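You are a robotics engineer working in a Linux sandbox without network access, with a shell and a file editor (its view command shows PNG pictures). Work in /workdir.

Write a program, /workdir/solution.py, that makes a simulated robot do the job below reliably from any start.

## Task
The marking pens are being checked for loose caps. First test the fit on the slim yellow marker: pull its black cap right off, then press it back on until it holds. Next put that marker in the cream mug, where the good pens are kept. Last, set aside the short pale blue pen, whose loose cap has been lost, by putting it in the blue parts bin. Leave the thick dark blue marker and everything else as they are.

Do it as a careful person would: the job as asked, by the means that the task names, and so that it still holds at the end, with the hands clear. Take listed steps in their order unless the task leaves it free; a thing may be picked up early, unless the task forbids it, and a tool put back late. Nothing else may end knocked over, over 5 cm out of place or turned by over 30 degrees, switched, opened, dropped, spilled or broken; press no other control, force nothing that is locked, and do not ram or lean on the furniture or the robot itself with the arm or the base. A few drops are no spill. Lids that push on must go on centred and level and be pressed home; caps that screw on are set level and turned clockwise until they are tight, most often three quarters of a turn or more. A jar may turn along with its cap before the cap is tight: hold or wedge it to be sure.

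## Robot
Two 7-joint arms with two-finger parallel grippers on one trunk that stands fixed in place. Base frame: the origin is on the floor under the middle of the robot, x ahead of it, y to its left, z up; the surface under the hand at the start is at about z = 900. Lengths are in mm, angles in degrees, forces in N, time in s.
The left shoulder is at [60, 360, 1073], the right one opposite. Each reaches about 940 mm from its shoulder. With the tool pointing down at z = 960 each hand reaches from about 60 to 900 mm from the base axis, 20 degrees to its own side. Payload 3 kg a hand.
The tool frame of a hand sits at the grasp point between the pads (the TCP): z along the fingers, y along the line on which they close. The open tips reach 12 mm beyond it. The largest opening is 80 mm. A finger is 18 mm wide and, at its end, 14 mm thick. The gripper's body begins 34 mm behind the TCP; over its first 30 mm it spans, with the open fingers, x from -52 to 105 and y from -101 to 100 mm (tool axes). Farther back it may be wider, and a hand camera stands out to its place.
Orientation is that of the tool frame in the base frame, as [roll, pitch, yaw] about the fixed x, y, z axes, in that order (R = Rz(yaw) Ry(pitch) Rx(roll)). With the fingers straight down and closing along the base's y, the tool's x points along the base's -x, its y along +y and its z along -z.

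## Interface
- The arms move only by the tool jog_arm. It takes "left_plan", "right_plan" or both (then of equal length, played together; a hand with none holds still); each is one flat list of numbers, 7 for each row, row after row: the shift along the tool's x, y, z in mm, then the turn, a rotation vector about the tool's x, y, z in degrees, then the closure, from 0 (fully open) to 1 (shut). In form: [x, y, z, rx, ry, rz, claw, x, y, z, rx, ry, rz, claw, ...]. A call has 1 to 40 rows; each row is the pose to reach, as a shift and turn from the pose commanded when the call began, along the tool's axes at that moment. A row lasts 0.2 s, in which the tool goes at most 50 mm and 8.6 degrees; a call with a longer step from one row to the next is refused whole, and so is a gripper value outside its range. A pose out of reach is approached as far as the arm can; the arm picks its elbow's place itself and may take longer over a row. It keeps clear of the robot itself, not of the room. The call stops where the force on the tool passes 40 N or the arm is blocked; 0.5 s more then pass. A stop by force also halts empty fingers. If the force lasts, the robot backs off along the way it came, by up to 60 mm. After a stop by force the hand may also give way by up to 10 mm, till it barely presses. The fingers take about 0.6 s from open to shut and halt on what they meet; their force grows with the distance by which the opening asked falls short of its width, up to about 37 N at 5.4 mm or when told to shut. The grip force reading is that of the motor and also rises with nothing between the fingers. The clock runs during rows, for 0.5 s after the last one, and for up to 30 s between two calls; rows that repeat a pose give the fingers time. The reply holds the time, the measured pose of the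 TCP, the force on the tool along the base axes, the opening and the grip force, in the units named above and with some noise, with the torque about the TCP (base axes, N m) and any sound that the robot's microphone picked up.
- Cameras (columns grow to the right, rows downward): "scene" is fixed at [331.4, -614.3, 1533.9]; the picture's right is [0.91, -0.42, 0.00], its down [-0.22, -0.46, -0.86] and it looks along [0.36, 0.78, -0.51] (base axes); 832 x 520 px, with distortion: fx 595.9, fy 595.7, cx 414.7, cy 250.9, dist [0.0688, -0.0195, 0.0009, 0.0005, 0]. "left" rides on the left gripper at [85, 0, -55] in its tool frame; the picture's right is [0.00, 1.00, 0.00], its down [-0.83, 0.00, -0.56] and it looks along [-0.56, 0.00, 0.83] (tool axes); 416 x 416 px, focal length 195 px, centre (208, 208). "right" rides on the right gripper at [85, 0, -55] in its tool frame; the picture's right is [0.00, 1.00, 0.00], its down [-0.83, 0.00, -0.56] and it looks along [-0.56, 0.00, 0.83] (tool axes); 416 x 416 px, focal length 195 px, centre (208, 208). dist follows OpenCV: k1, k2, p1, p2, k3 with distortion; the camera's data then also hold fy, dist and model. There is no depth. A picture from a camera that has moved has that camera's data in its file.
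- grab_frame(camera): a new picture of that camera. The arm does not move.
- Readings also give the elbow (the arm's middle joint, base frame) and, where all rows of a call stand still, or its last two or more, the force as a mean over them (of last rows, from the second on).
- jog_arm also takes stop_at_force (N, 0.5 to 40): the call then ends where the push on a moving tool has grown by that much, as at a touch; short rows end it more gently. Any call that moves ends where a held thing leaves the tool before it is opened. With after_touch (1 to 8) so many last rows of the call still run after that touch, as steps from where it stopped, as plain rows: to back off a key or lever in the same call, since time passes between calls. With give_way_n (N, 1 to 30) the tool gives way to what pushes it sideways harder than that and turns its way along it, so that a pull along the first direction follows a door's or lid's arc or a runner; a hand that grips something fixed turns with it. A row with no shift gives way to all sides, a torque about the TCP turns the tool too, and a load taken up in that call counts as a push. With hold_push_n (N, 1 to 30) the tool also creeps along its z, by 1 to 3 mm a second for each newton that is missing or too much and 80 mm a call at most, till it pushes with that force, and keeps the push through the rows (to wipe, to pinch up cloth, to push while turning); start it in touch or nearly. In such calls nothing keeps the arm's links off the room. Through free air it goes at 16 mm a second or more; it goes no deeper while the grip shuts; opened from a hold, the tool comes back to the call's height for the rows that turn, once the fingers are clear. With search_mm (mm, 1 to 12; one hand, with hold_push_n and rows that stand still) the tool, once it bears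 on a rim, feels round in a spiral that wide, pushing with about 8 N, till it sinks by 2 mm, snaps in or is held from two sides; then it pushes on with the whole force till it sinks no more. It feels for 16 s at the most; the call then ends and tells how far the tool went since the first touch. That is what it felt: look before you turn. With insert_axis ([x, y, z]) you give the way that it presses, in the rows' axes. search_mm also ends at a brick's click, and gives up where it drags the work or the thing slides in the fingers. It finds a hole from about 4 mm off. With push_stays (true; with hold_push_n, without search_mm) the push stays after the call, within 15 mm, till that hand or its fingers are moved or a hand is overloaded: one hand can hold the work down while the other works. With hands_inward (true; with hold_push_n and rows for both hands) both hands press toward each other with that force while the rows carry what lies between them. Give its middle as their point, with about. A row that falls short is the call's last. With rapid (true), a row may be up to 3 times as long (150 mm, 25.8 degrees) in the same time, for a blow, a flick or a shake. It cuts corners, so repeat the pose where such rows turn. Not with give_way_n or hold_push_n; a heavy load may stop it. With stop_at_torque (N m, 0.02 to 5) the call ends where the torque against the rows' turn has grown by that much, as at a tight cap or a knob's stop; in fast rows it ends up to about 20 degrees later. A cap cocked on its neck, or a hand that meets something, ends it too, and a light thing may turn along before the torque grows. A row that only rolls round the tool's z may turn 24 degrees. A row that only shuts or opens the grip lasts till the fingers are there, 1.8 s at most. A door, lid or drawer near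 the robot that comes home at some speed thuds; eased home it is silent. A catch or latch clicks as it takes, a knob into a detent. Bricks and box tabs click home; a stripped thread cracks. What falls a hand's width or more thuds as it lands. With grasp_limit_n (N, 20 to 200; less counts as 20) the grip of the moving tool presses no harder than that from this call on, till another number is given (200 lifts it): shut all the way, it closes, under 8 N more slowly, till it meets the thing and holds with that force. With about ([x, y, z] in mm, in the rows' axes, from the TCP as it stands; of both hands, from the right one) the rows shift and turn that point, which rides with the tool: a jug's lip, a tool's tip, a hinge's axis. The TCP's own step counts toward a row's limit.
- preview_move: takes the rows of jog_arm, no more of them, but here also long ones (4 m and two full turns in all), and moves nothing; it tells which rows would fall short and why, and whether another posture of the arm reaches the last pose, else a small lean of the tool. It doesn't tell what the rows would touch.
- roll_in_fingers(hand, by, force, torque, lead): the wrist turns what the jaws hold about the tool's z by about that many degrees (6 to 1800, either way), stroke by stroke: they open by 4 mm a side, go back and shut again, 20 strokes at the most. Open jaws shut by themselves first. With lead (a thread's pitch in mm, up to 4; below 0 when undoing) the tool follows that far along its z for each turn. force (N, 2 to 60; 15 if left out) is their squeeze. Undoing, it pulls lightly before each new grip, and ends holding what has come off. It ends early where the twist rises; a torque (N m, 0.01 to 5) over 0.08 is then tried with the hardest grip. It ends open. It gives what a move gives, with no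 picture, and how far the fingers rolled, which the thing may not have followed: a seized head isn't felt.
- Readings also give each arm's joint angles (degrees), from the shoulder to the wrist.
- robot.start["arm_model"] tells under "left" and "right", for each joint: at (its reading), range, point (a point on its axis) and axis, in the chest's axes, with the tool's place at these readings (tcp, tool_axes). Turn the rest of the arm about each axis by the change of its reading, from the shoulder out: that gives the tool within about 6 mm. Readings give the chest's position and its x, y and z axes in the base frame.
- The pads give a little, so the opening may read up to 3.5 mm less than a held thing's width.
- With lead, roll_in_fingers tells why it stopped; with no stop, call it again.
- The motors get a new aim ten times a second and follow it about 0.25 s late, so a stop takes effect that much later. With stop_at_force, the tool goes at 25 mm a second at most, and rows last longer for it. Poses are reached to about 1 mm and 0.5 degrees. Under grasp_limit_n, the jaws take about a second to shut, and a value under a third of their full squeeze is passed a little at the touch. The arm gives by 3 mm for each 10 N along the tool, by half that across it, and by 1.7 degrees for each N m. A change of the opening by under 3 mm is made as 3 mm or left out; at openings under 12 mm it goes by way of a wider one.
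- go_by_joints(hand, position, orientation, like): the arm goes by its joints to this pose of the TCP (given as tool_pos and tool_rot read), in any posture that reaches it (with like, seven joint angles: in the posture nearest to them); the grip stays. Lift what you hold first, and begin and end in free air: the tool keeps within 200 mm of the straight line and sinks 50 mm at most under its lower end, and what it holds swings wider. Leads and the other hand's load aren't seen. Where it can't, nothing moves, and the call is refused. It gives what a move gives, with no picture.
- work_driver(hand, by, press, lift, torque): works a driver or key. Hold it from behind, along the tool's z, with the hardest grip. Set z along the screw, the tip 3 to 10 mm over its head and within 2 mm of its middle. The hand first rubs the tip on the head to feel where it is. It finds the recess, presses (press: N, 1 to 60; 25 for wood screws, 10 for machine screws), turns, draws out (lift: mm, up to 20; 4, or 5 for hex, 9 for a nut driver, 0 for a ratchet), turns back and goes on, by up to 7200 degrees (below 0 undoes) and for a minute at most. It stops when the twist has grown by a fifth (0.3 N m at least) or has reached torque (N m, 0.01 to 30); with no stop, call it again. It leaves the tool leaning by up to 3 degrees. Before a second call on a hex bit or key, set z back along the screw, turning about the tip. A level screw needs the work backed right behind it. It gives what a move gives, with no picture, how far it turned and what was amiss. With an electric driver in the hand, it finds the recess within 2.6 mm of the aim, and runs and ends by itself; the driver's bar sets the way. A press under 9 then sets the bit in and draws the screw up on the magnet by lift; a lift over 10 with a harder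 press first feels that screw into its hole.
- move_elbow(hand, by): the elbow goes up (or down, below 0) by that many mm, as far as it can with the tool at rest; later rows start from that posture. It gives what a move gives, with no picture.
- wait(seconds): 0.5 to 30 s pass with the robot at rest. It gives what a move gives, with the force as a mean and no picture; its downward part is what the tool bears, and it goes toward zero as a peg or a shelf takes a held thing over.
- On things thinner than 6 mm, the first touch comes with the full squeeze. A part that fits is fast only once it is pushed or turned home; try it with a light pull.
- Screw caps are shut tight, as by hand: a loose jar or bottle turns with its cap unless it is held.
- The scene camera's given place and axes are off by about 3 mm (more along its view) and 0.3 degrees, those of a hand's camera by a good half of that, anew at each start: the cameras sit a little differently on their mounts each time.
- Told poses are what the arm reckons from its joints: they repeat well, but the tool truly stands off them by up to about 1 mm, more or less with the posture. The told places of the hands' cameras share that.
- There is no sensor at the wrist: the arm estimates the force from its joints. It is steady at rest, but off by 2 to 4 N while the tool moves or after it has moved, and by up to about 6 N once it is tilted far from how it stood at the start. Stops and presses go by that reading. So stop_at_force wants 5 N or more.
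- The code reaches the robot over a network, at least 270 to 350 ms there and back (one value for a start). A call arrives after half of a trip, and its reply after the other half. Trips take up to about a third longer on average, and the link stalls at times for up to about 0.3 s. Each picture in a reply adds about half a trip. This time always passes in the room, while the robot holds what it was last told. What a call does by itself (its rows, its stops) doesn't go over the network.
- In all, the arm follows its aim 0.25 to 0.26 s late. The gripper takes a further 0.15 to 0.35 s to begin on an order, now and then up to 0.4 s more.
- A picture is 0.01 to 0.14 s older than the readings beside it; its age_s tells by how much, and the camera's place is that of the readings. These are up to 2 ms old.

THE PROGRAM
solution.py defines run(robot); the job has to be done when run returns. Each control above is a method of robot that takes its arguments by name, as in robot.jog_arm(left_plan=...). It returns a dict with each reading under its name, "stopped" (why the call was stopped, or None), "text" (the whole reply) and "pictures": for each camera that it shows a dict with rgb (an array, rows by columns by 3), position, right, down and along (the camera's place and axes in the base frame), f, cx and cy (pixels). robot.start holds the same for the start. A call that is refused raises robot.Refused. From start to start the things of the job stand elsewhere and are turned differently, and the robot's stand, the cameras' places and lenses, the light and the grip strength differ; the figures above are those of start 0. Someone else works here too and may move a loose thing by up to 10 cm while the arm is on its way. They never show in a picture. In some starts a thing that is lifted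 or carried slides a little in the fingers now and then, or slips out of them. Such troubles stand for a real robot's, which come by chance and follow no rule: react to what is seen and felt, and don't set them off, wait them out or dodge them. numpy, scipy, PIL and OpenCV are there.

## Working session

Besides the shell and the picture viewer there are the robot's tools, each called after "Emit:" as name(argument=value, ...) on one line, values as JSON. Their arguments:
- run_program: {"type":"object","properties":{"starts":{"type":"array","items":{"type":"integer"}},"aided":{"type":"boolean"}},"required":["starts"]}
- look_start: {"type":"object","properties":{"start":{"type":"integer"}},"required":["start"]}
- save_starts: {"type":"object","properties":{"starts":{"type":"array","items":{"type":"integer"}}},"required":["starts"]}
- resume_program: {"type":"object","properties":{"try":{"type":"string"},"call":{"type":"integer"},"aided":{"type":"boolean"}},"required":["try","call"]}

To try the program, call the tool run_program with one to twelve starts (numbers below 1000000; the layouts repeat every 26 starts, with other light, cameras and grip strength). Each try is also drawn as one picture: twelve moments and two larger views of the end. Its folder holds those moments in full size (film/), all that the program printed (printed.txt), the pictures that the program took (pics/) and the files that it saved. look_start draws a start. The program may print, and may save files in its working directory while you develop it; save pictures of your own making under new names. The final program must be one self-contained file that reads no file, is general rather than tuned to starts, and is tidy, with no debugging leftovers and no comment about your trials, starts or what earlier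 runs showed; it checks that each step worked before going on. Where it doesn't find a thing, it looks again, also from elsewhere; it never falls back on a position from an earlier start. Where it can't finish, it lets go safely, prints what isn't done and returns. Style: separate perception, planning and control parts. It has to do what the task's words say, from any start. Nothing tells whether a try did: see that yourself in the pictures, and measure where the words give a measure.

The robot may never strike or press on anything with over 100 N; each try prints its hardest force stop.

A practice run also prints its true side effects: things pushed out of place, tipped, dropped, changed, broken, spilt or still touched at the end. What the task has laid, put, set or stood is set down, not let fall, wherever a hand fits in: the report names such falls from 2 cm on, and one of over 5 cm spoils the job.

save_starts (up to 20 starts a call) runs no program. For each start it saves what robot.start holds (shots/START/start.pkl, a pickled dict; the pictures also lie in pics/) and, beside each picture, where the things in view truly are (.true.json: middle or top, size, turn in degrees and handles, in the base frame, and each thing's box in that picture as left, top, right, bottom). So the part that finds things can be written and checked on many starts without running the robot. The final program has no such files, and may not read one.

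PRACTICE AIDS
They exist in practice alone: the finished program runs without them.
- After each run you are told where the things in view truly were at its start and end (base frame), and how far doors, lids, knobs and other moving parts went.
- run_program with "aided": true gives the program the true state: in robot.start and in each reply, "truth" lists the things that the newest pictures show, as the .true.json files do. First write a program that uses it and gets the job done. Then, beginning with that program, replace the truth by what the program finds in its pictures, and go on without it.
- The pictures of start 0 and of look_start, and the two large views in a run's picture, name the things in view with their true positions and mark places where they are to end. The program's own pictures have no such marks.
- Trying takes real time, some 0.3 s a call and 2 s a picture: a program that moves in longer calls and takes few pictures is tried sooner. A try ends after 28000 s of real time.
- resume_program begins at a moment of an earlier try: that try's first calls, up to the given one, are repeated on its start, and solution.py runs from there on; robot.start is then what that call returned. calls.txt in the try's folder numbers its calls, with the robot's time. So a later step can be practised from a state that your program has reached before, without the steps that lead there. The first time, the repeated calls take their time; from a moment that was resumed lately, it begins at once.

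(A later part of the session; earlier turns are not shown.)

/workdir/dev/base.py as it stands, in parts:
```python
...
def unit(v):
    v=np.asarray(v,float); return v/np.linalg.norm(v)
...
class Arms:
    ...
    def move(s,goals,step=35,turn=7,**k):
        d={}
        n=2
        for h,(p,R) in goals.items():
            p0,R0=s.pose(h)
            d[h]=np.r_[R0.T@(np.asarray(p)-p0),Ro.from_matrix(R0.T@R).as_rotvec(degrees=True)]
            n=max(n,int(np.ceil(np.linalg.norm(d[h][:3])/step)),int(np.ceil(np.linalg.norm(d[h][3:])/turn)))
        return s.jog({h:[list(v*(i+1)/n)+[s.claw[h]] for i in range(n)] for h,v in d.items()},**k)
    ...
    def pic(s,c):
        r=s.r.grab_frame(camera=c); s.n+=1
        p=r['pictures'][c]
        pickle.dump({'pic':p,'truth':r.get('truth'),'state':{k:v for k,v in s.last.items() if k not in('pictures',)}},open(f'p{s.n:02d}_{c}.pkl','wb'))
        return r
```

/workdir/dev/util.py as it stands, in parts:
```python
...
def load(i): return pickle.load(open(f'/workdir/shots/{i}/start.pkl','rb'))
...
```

View /workdir/dev/z.png

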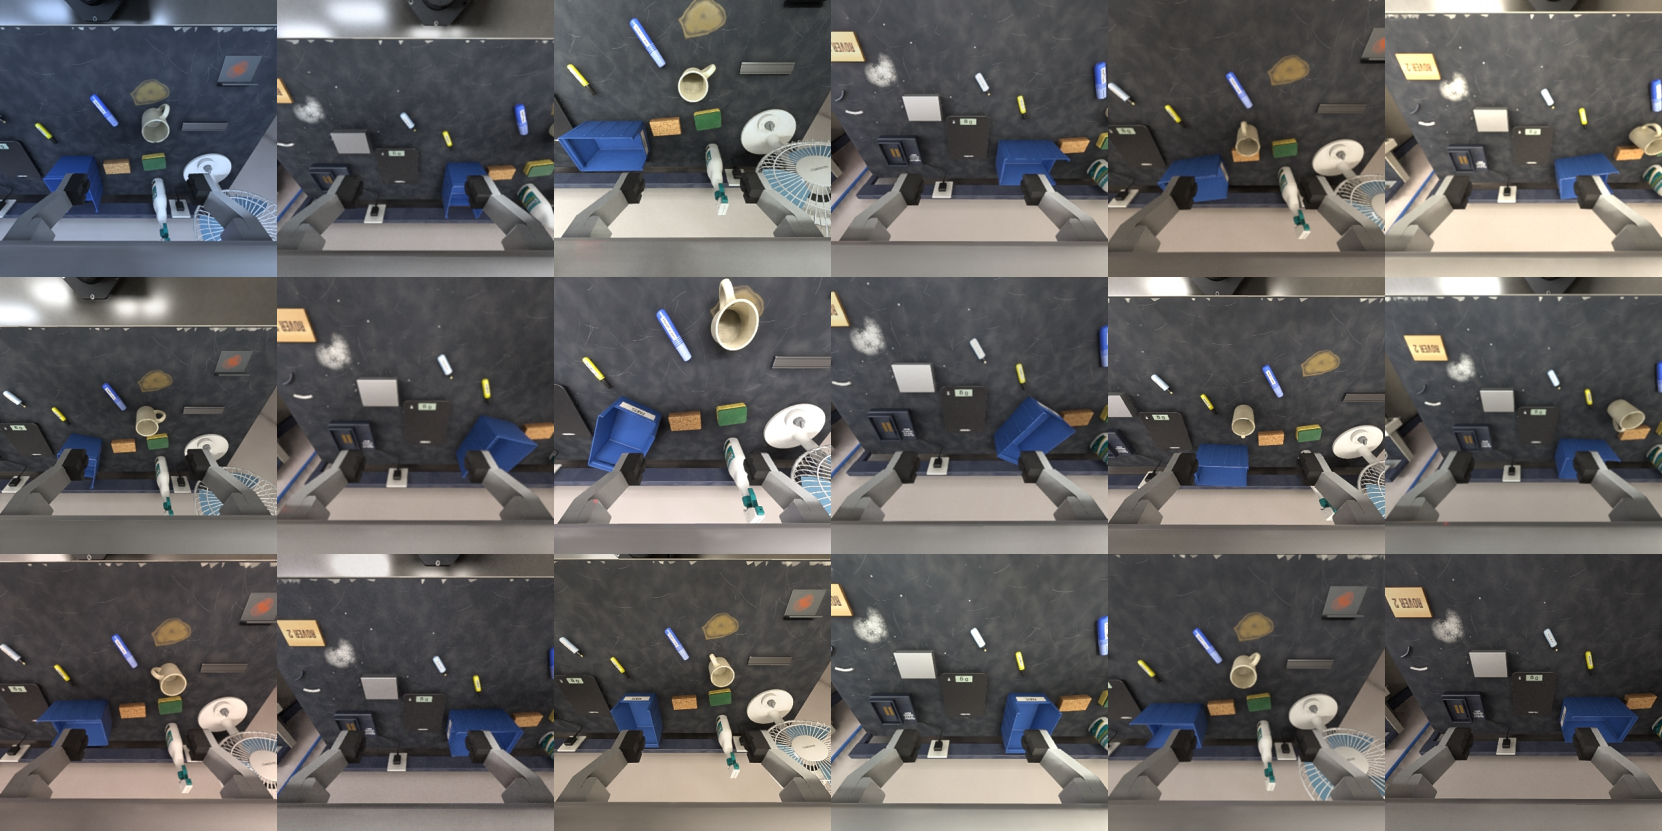

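```bash
cd /workdir; cat > dev/e5.py <<'E'
def run(robot):
    A=Arms(robot)
    T={t['name']:t for t in robot.start['truth']}
    def down(yaw,tilt=0,lean=0):
        return (Ro.from_rotvec(tilt*np.array([np.sin(np.radians(lean)),-np.cos(np.radians(lean)),0]),degrees=True)*Ro.from_euler('z',yaw,degrees=True)*Ro.from_euler('y',180,degrees=True)).as_matrix()
    A.move({'left':([540,260,1220],down(0,10)),'right':([540,-120,1220],down(0,10))})
    A.pic('left');A.pic('right');A.pic('scene')
    m=T['mug'];mc=np.array(m['centre'])-18*np.array([np.cos(np.radians(m['yaw'])),np.sin(np.radians(m['yaw'])),0])
    b=np.array(T['parts bin']['centre'])
    A.move({'left':([mc[0],mc[1],1110],down(-20)),'right':([480,-300,1220],down(0))});A.pic('left')
    d=unit([b[0]-60,b[1]-360,0]);az=np.degrees(np.arctan2(d[1],d[0]))
    A.move({'left':(np.r_[b[:2]-d[:2]*170,1240],down(az,8,az))});A.pic('left')
    A.move({'left':([480,330,1220],down(0))})
    d=unit([b[0]-60,b[1]+360,0]);az=np.degrees(np.arctan2(d[1],d[0]))
    A.move({'right':(np.r_[b[:2]-d[:2]*220,1240],down(az,12,az))});A.pic('right')
    c=np.array(T['bullet marker']['centre'])
    A.move({'right':([c[0]-10,c[1],1030],down(25))});A.pic('right')
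    c=np.array(T['flux pen']['centre'])
    A.move({'right':([c[0],c[1],1030],down(29))});A.pic('right')
    A.move({'right':([c[0],c[1],1030],down(120))})
    A.move({'right':([c[0],c[1],950],down(209))});A.pic('right')
    A.move({'right':([c[0],c[1],914],down(209))},step=10,stop_at_force=8);A.pic('right')
    A.move({'right':([c[0],c[1],1030],down(209))})
E
cat dev/base.py dev/e5.py > solution.py
```

```text
(no output)
```

Emit:
run_program(starts=[8,9,10,11,13,15,17,20,21,2], aided=true)

```text
start 8: the program ran to its end; ended at 33 s after 21 calls; force stops 0; side effects: none; picture: runs/007_start8/film.png
truly, at the start (base frame, mm): bullet marker middle [660.0, -32.0, 908.0], turned -90.0 degrees; mug middle [585.0, 372.0, 947.0], turned 153.0 degrees; flux pen middle [582.0, -179.0, 910.0], turned -67.0 degrees; parts bin middle [892.0, 54.0, 962.0], turned 91.0 degrees; paint marker middle [567.0, 199.0, 912.0], turned -91.0 degrees; paint marker cap middle [605.0, 223.0, 912.0], turned -136.0 degrees; kitchen scale tare button middle [714.0, -285.0, 919.0], slid to -0.0 (shut 0.0, open 2.0); bullet marker cap middle [692.0, -17.0, 908.0], turned -134.0 degrees
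truly, at the end (base frame, mm): bullet marker middle [660.0, -32.0, 908.0], turned -90.0 degrees; mug middle [585.0, 372.0, 947.0], turned 153.0 degrees; flux pen middle [582.0, -179.0, 910.0], turned -67.0 degrees; parts bin middle [892.0, 54.0, 962.0], turned 91.0 degrees; kitchen scale tare button middle [714.0, -285.0, 919.0], slid to -0.0 (shut 0.0, open 2.0); bullet marker cap middle [692.0, -17.0, 908.0], turned -134.0 degrees; aluminium block middle [660.0, -390.0, 915.0], turned -90.0 degrees; kitchen scale middle [800.0, -230.0, 909.0], turned -90.0 degrees; paint marker middle [567.0, 199.0, 912.0], turned -91.0 degrees; paint marker cap middle [605.0, 223.0, 912.0], turned -136.0 degrees; guide rail middle [630.0, 550.0, 907.0], turned -90.0 degrees; steel bracket middle [450.0, 600.0, 917.0], turned -90.0 degrees; sponge middle [800.0, 380.0, 916.0]
truly, parts that move: kitchen scale tare button slides from 0 (shut) to 2 (open) mm: -0 at the start, -0 to -0 on the way, -0 at the end; spray bottle trigger turns from 0 (shut) to 20 (open) degrees: -0 at the start, -0 to -0 on the way, -0 at the end; desk fan vanes turns from 0 (shut) to 180 (open) degrees: 0 at the start, 0 to 0 on the way, 0 at the end; desk fan speed dial turns from 0 (shut) to 120 (open) degrees: 0 at the start, 0 to 0 on the way, 0 at the end

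start 9: the program ran to its end; ended at 36 s after 21 calls; force stops 0; side effects: none; picture: runs/007_start9/film.png
truly, at the start (base frame, mm): bullet marker middle [660.0, -32.0, 908.0], turned -90.0 degrees; mug middle [617.0, 81.0, 947.0], turned -15.0 degrees; flux pen middle [582.0, -179.0, 910.0], turned -67.0 degrees; parts bin middle [885.0, 10.0, 962.0], turned -111.0 degrees; kitchen scale tare button middle [714.0, -285.0, 919.0], slid to -0.0 (shut 0.0, open 2.0); aluminium block middle [660.0, -390.0, 915.0], turned -90.0 degrees; kitchen scale middle [800.0, -230.0, 909.0], turned -90.0 degrees; paint marker middle [567.0, 199.0, 912.0], turned -91.0 degrees
truly, at the end (base frame, mm): bullet marker middle [660.0, -32.0, 908.0], turned -90.0 degrees; mug middle [617.0, 81.0, 947.0], turned -15.0 degrees; flux pen middle [547.0, -228.0, 910.0], turned -67.0 degrees; parts bin middle [885.0, 10.0, 962.0], turned -111.0 degrees; kitchen scale tare button middle [714.0, -285.0, 919.0], slid to -0.0 (shut 0.0, open 2.0); bullet marker cap middle [692.0, -17.0, 908.0], turned -134.0 degrees; aluminium block middle [660.0, -390.0, 915.0], turned -90.0 degrees; kitchen scale middle [800.0, -230.0, 909.0], turned -90.0 degrees; paint marker middle [567.0, 199.0, 912.0], turned -91.0 degrees; sponge middle [800.0, 380.0, 916.0]
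truly, parts that move: kitchen scale tare button slides from 0 (shut) to 2 (open) mm: -0 at the start, -0 to -0 on the way, -0 at the end; spray bottle trigger turns from 0 (shut) to 20 (open) degrees: -0 at the start, -0 to -0 on the way, -0 at the end

start 10: the program ran to its end; ended at 34 s after 21 calls; force stops 0; side effects: none; picture: runs/007_start10/film.png
truly, at the start (base frame, mm): bullet marker middle [660.0, 68.0, 908.0], turned -90.0 degrees; mug middle [560.0, 174.0, 947.0], turned -19.0 degrees; flux pen middle [582.0, -79.0, 910.0], turned -67.0 degrees; parts bin middle [900.0, 120.0, 962.0], turned -90.0 degrees; paint marker middle [567.0, 299.0, 912.0], turned -91.0 degrees; paint marker cap middle [605.0, 323.0, 912.0], turned -136.0 degrees; kitchen scale tare button middle [714.0, -185.0, 919.0], slid to -0.0 (shut 0.0, open 2.0); aluminium block middle [660.0, -290.0, 915.0], turned -90.0 degrees; bullet marker cap middle [692.0, 83.0, 908.0], turned -134.0 degrees
truly, at the end (base frame, mm): bullet marker middle [660.0, 68.0, 908.0], turned -90.0 degrees; mug middle [560.0, 174.0, 947.0], turned -19.0 degrees; flux pen middle [582.0, -79.0, 910.0], turned -67.0 degrees; parts bin middle [900.0, 120.0, 962.0], turned -90.0 degrees; kitchen scale tare button middle [714.0, -185.0, 919.0], slid to -0.0 (shut 0.0, open 2.0); bullet marker cap middle [692.0, 83.0, 908.0], turned -134.0 degrees; aluminium block middle [660.0, -290.0, 915.0], turned -90.0 degrees; kitchen scale middle [800.0, -130.0, 909.0], turned -90.0 degrees; paint marker middle [567.0, 299.0, 912.0], turned -91.0 degrees
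truly, parts that move: kitchen scale tare button slides from 0 (shut) to 2 (open) mm: -0 at the start, -0 to -0 on the way, -0 at the end

start 11: the program ran to its end; ended at 33 s after 21 calls; force stops 0; side effects: none; picture: runs/007_start11/film.png
truly, at the start (base frame, mm): bullet marker middle [610.0, -32.0, 908.0], turned -90.0 degrees; mug middle [605.0, 339.0, 947.0], turned 129.0 degrees; flux pen middle [532.0, -179.0, 910.0], turned -67.0 degrees; parts bin middle [832.0, 18.0, 962.0], turned -180.0 degrees; spray bottle trigger middle [883.0, 410.0, 1125.0], turned to -0.0 degrees (shut 0.0, open 20.0); desk fan vanes middle [787.0, 614.0, 1165.0], turned to 0.0 degrees (shut 0.0, open 180.0); paint marker cap middle [555.0, 223.0, 912.0], turned -136.0 degrees; sponge middle [750.0, 380.0, 916.0]; kitchen scale tare button middle [664.0, -285.0, 919.0], slid to -0.0 (shut 0.0, open 2.0); paint marker middle [517.0, 199.0, 912.0], turned -91.0 degrees; sanding block middle [780.0, 220.0, 915.0], turned -85.0 degrees; aluminium block middle [610.0, -390.0, 915.0], turned -90.0 degrees; spray bottle middle [920.0, 410.0, 1035.0], turned 0.0 degrees
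truly, at the end (base frame, mm): bullet marker middle [610.0, -32.0, 908.0], turned -90.0 degrees; mug middle [605.0, 339.0, 947.0], turned 129.0 degrees; flux pen middle [532.0, -179.0, 910.0], turned -67.0 degrees; parts bin middle [832.0, 18.0, 962.0], turned -180.0 degrees; kitchen scale tare button middle [664.0, -285.0, 919.0], slid to -0.0 (shut 0.0, open 2.0); bullet marker cap middle [642.0, -17.0, 908.0], turned -134.0 degrees; aluminium block middle [610.0, -390.0, 915.0], turned -90.0 degrees; kitchen scale middle [750.0, -230.0, 909.0], turned -90.0 degrees; paint marker cap middle [555.0, 223.0, 912.0], turned -136.0 degrees; paint marker middle [517.0, 199.0, 912.0], turned -91.0 degrees; sponge middle [750.0, 380.0, 916.0]; desk fan vanes middle [787.0, 614.0, 1165.0], turned to 0.0 degrees (shut 0.0, open 180.0); spray bottle trigger middle [883.0, 410.0, 1125.0], turned to -0.0 degrees (shut 0.0, open 20.0); sanding block middle [780.0, 220.0, 915.0], turned -85.0 degrees
truly, parts that move: spray bottle trigger turns from 0 (shut) to 20 (open) degrees: -0 at the start, -0 to -0 on the way, -0 at the end; desk fan vanes turns from 0 (shut) to 180 (open) degrees: 0 at the start, 0 to 0 on the way, 0 at the end; kitchen scale tare button slides from 0 (shut) to 2 (open) mm: -0 at the start, -0 to -0 on the way, -0 at the end; desk fan speed dial turns from 0 (shut) to 120 (open) degrees: 0 at the start, 0 to 0 on the way, 0 at the end

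start 13: the program ran to its end; ended at 36 s after 21 calls; force stops 0; side effects: none; picture: runs/007_start13/film.png
truly, at the start (base frame, mm): bullet marker middle [660.0, 18.0, 908.0], turned -90.0 degrees; mug middle [716.0, 273.0, 947.0], turned -168.0 degrees; flux pen middle [582.0, -129.0, 910.0], turned -67.0 degrees; parts bin middle [932.0, 61.0, 962.0], turned -169.0 degrees; paint marker middle [567.0, 249.0, 912.0], turned -91.0 degrees; paint marker cap middle [605.0, 273.0, 912.0], turned -136.0 degrees; aluminium block middle [660.0, -340.0, 915.0], turned -90.0 degrees
truly, at the end (base frame, mm): bullet marker middle [660.0, 18.0, 908.0], turned -90.0 degrees; mug middle [716.0, 273.0, 947.0], turned -168.0 degrees; flux pen middle [582.0, -129.0, 910.0], turned -67.0 degrees; parts bin middle [932.0, 61.0, 962.0], turned -169.0 degrees; kitchen scale tare button middle [714.0, -235.0, 919.0], slid to -0.0 (shut 0.0, open 2.0); bullet marker cap middle [692.0, 33.0, 908.0], turned -134.0 degrees; aluminium block middle [660.0, -340.0, 915.0], turned -90.0 degrees; kitchen scale middle [800.0, -180.0, 909.0], turned -90.0 degrees; paint marker middle [567.0, 249.0, 912.0], turned -91.0 degrees; paint marker cap middle [605.0, 273.0, 912.0], turned -136.0 degrees; guide rail middle [630.0, 600.0, 907.0], turned -90.0 degrees; steel bracket middle [450.0, 650.0, 917.0], turned -90.0 degrees
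truly, parts that move: kitchen scale tare button slides from 0 (shut) to 2 (open) mm: -0 at the start, -0 to -0 on the way, -0 at the end; spray bottle trigger turns from 0 (shut) to 20 (open) degrees: -0 at the start, -0 to -0 on the way, -0 at the end; desk fan vanes turns from 0 (shut) to 180 (open) degrees: 0 at the start, 0 to 0 on the way, 0 at the end; desk fan speed dial turns from 0 (shut) to 120 (open) degrees: 0 at the start, 0 to 0 on the way, 0 at the end

start 15: the program ran to its end; ended at 34 s after 21 calls; force stops 0; side effects: none; picture: runs/007_start15/film.png
truly, at the start (base frame, mm): bullet marker middle [710.0, 18.0, 908.0], turned -90.0 degrees; mug middle [694.0, 387.0, 947.0], turned 116.0 degrees; flux pen middle [632.0, -129.0, 910.0], turned -67.0 degrees; parts bin middle [937.0, 70.0, 962.0], turned 75.0 degrees; kitchen scale tare button middle [764.0, -235.0, 919.0], slid to -0.0 (shut 0.0, open 2.0); aluminium block middle [710.0, -340.0, 915.0], turned -90.0 degrees; paint marker middle [617.0, 249.0, 912.0], turned -91.0 degrees; kitchen scale middle [850.0, -180.0, 909.0], turned -90.0 degrees; paint marker cap middle [655.0, 273.0, 912.0], turned -136.0 degrees
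truly, at the end (base frame, mm): bullet marker middle [710.0, 18.0, 908.0], turned -90.0 degrees; mug middle [694.0, 387.0, 947.0], turned 116.0 degrees; flux pen middle [632.0, -129.0, 910.0], turned -67.0 degrees; parts bin middle [937.0, 70.0, 962.0], turned 75.0 degrees; kitchen scale tare button middle [764.0, -235.0, 919.0], slid to -0.0 (shut 0.0, open 2.0); bullet marker cap middle [742.0, 33.0, 908.0], turned -134.0 degrees; aluminium block middle [710.0, -340.0, 915.0], turned -90.0 degrees; kitchen scale middle [850.0, -180.0, 909.0], turned -90.0 degrees; paint marker middle [617.0, 249.0, 912.0], turned -91.0 degrees; paint marker cap middle [655.0, 273.0, 912.0], turned -136.0 degrees; steel bracket middle [500.0, 650.0, 917.0], turned -90.0 degrees
truly, parts that move: kitchen scale tare button slides from 0 (shut) to 2 (open) mm: -0 at the start, -0 to -0 on the way, -0 at the end; spray bottle trigger turns from 0 (shut) to 20 (open) degrees: -0 at the start, -0 to -0 on the way, -0 at the end; desk fan vanes turns from 0 (shut) to 180 (open) degrees: 0 at the start, 0 to 0 on the way, 0 at the end; desk fan speed dial turns from 0 (shut) to 120 (open) degrees: 0 at the start, 0 to 0 on the way, 0 at the end

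start 17: the program ran to its end; ended at 33 s after 21 calls; force stops 0; side effects: none; picture: runs/007_start17/film.png
truly, at the start (base frame, mm): bullet marker middle [610.0, -32.0, 908.0], turned -90.0 degrees; mug middle [482.0, 322.0, 947.0], turned -159.0 degrees; flux pen middle [532.0, -179.0, 910.0], turned -67.0 degrees; parts bin middle [818.0, 19.0, 962.0], turned -120.0 degrees; paint marker cap middle [555.0, 223.0, 912.0], turned -136.0 degrees; paint marker middle [517.0, 199.0, 912.0], turned -91.0 degrees; spray bottle trigger middle [883.0, 410.0, 1125.0], turned to -0.0 degrees (shut 0.0, open 20.0); sanding block middle [780.0, 220.0, 915.0], turned -85.0 degrees; sponge middle [750.0, 380.0, 916.0]; kitchen scale tare button middle [664.0, -285.0, 919.0], slid to -0.0 (shut 0.0, open 2.0); aluminium block middle [610.0, -390.0, 915.0], turned -90.0 degrees; bullet marker cap middle [642.0, -17.0, 908.0], turned -134.0 degrees; desk fan vanes middle [787.0, 614.0, 1165.0], turned to 0.0 degrees (shut 0.0, open 180.0); kitchen scale middle [750.0, -230.0, 909.0], turned -90.0 degrees; spray bottle middle [920.0, 410.0, 1035.0], turned 0.0 degrees; guide rail middle [580.0, 550.0, 907.0], turned -90.0 degrees
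truly, at the end (base frame, mm): bullet marker middle [610.0, -32.0, 908.0], turned -90.0 degrees; mug middle [482.0, 322.0, 947.0], turned -159.0 degrees; flux pen middle [489.0, -148.0, 910.0], turned -68.0 degrees; parts bin middle [818.0, 19.0, 962.0], turned -120.0 degrees; kitchen scale tare button middle [664.0, -285.0, 919.0], slid to -0.0 (shut 0.0, open 2.0); bullet marker cap middle [642.0, -17.0, 908.0], turned -134.0 degrees; aluminium block middle [610.0, -390.0, 915.0], turned -90.0 degrees; kitchen scale middle [750.0, -230.0, 909.0], turned -90.0 degrees; paint marker cap middle [555.0, 223.0, 912.0], turned -136.0 degrees; paint marker middle [517.0, 199.0, 912.0], turned -91.0 degrees; guide rail middle [580.0, 550.0, 907.0], turned -90.0 degrees; sponge middle [750.0, 380.0, 916.0]; steel bracket middle [400.0, 600.0, 917.0], turned -90.0 degrees; desk fan vanes middle [787.0, 614.0, 1165.0], turned to 0.0 degrees (shut 0.0, open 180.0); spray bottle trigger middle [883.0, 410.0, 1125.0], turned to -0.0 degrees (shut 0.0, open 20.0); sanding block middle [780.0, 220.0, 915.0], turned -85.0 degrees
truly, parts that move: spray bottle trigger turns from 0 (shut) to 20 (open) degrees: -0 at the start, -0 to -0 on the way, -0 at the end; kitchen scale tare button slides from 0 (shut) to 2 (open) mm: -0 at the start, -0 to -0 on the way, -0 at the end; desk fan vanes turns from 0 (shut) to 180 (open) degrees: 0 at the start, 0 to 0 on the way, 0 at the end; desk fan speed dial turns from 0 (shut) to 120 (open) degrees: 0 at the start, 0 to 0 on the way, 0 at the end

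start 20: the program ran to its end; ended at 35 s after 21 calls; force stops 0; side effects: none; picture: runs/007_start20/film.png
truly, at the start (base frame, mm): bullet marker middle [660.0, 68.0, 908.0], turned -90.0 degrees; mug middle [720.0, 200.0, 947.0], turned -1.0 degrees; flux pen middle [582.0, -79.0, 910.0], turned -67.0 degrees; parts bin middle [956.0, 99.0, 962.0], turned 177.0 degrees; paint marker middle [567.0, 299.0, 912.0], turned -91.0 degrees; paint marker cap middle [605.0, 323.0, 912.0], turned -136.0 degrees; aluminium block middle [660.0, -290.0, 915.0], turned -90.0 degrees; bullet marker cap middle [692.0, 83.0, 908.0], turned -134.0 degrees; kitchen scale tare button middle [714.0, -185.0, 919.0], slid to -0.0 (shut 0.0, open 2.0)
truly, at the end (base frame, mm): bullet marker middle [660.0, 68.0, 908.0], turned -90.0 degrees; mug middle [720.0, 200.0, 947.0], turned -1.0 degrees; flux pen middle [582.0, -79.0, 910.0], turned -67.0 degrees; parts bin middle [956.0, 99.0, 962.0], turned 177.0 degrees; kitchen scale tare button middle [714.0, -185.0, 919.0], slid to -0.0 (shut 0.0, open 2.0); bullet marker cap middle [692.0, 83.0, 908.0], turned -134.0 degrees; aluminium block middle [660.0, -290.0, 915.0], turned -90.0 degrees; kitchen scale middle [800.0, -130.0, 909.0], turned -90.0 degrees; paint marker middle [567.0, 299.0, 912.0], turned -91.0 degrees; paint marker cap middle [605.0, 323.0, 912.0], turned -136.0 degrees
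truly, parts that move: kitchen scale tare button slides from 0 (shut) to 2 (open) mm: -0 at the start, -0 to -0 on the way, -0 at the end; spray bottle trigger turns from 0 (shut) to 20 (open) degrees: -0 at the start, -0 to -0 on the way, -0 at the end

start 21: the program ran to its end; ended at 38 s after 21 calls; force stops 0; side effects: none; picture: runs/007_start21/film.png
truly, at the start (base frame, mm): bullet marker middle [710.0, 68.0, 908.0], turned -90.0 degrees; mug middle [694.0, 440.0, 947.0], turned -116.0 degrees; flux pen middle [632.0, -79.0, 910.0], turned -67.0 degrees; parts bin middle [902.0, 100.0, 962.0], turned 2.0 degrees; paint marker middle [617.0, 299.0, 912.0], turned -91.0 degrees; paint marker cap middle [655.0, 323.0, 912.0], turned -136.0 degrees; aluminium block middle [710.0, -290.0, 915.0], turned -90.0 degrees; kitchen scale tare button middle [764.0, -185.0, 919.0], slid to -0.0 (shut 0.0, open 2.0)
truly, at the end (base frame, mm): bullet marker middle [710.0, 68.0, 908.0], turned -90.0 degrees; mug middle [694.0, 440.0, 947.0], turned -116.0 degrees; flux pen middle [632.0, -79.0, 910.0], turned -67.0 degrees; parts bin middle [902.0, 100.0, 962.0], turned 2.0 degrees; kitchen scale tare button middle [764.0, -185.0, 919.0], slid to -0.0 (shut 0.0, open 2.0); bullet marker cap middle [742.0, 83.0, 908.0], turned -134.0 degrees; aluminium block middle [710.0, -290.0, 915.0], turned -90.0 degrees; kitchen scale middle [850.0, -130.0, 909.0], turned -90.0 degrees; paint marker middle [617.0, 299.0, 912.0], turned -91.0 degrees; paint marker cap middle [655.0, 323.0, 912.0], turned -136.0 degrees
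truly, parts that move: kitchen scale tare button slides from 0 (shut) to 2 (open) mm: -0 at the start, -0 to -0 on the way, -0 at the end; spray bottle trigger turns from 0 (shut) to 20 (open) degrees: -0 at the start, -0 to -0 on the way, -0 at the end; desk fan vanes turns from 0 (shut) to 180 (open) degrees: 0 at the start, 0 to 0 on the way, 0 at the end; desk fan speed dial turns from 0 (shut) to 120 (open) degrees: 0 at the start, 0 to 0 on the way, 0 at the end

start 2: the program ran to its end; ended at 34 s after 21 calls; force stops 0; side effects: none; picture: runs/007_start2/film.png
truly, at the start (base frame, mm): bullet marker middle [610.0, 18.0, 908.0], turned -90.0 degrees; mug middle [539.0, 137.0, 947.0], turned 172.0 degrees; flux pen middle [532.0, -129.0, 910.0], turned -67.0 degrees; parts bin middle [817.0, 103.0, 962.0], turned -97.0 degrees; spray bottle trigger middle [883.0, 460.0, 1125.0], turned to -0.0 degrees (shut 0.0, open 20.0); paint marker cap middle [555.0, 273.0, 912.0], turned -136.0 degrees; paint marker middle [517.0, 249.0, 912.0], turned -91.0 degrees; aluminium block middle [610.0, -340.0, 915.0], turned -90.0 degrees; kitchen scale tare button middle [664.0, -235.0, 919.0], slid to -0.0 (shut 0.0, open 2.0); sanding block middle [780.0, 270.0, 915.0], turned -85.0 degrees
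truly, at the end (base frame, mm): bullet marker middle [610.0, 18.0, 908.0], turned -90.0 degrees; mug middle [539.0, 137.0, 947.0], turned 172.0 degrees; flux pen middle [532.0, -129.0, 910.0], turned -67.0 degrees; parts bin middle [817.0, 103.0, 962.0], turned -97.0 degrees; kitchen scale tare button middle [664.0, -235.0, 919.0], slid to -0.0 (shut 0.0, open 2.0); bullet marker cap middle [642.0, 33.0, 908.0], turned -134.0 degrees; aluminium block middle [610.0, -340.0, 915.0], turned -90.0 degrees; kitchen scale middle [750.0, -180.0, 909.0], turned -90.0 degrees; paint marker cap middle [555.0, 273.0, 912.0], turned -136.0 degrees; sponge middle [750.0, 430.0, 916.0]; guide rail middle [580.0, 600.0, 907.0], turned -90.0 degrees; sanding block middle [780.0, 270.0, 915.0], turned -85.0 degrees; spray bottle trigger middle [883.0, 460.0, 1125.0], turned to -0.0 degrees (shut 0.0, open 20.0)
truly, parts that move: spray bottle trigger turns from 0 (shut) to 20 (open) degrees: -0 at the start, -0 to -0 on the way, -0 at the end; kitchen scale tare button slides from 0 (shut) to 2 (open) mm: -0 at the start, -0 to -0 on the way, -0 at the end
```

```bash
cd /workdir; python3 - <<'E'
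import pickle,glob,cv2,numpy as np
for s in (9,17):
    print(s,[[t['centre'][:2] for t in pickle.load(open(f,'rb'))['truth'] if t['name']=='flux pen'] for f in sorted(glob.glob(f'runs/007_start{s}/p*.pkl'))[-4:]])
ims=[]
for s in (8,10,20):
    for f in ['p01_left','p04_left','p05_left','p06_right','p07_right','p10_right']:
        ims.append(cv2.resize(pickle.load(open(f'runs/007_start{s}/{f}.pkl','rb'))['pic']['rgb'][:,:,::-1],(290,290),interpolation=cv2.INTER_AREA))
cv2.imwrite('dev/z.png',np.vstack([np.hstack(ims[i:i+6]) for i in range(0,18,6)]))
E
```

```text
9 [[[582.0, -179.0]], [[582.0, -179.0]], [[547.0, -228.0]], [[547.0, -228.0]]]
17 [[[532.0, -179.0]], [[532.0, -179.0]], [[489.0, -148.0]], [[489.0, -148.0]]]
```

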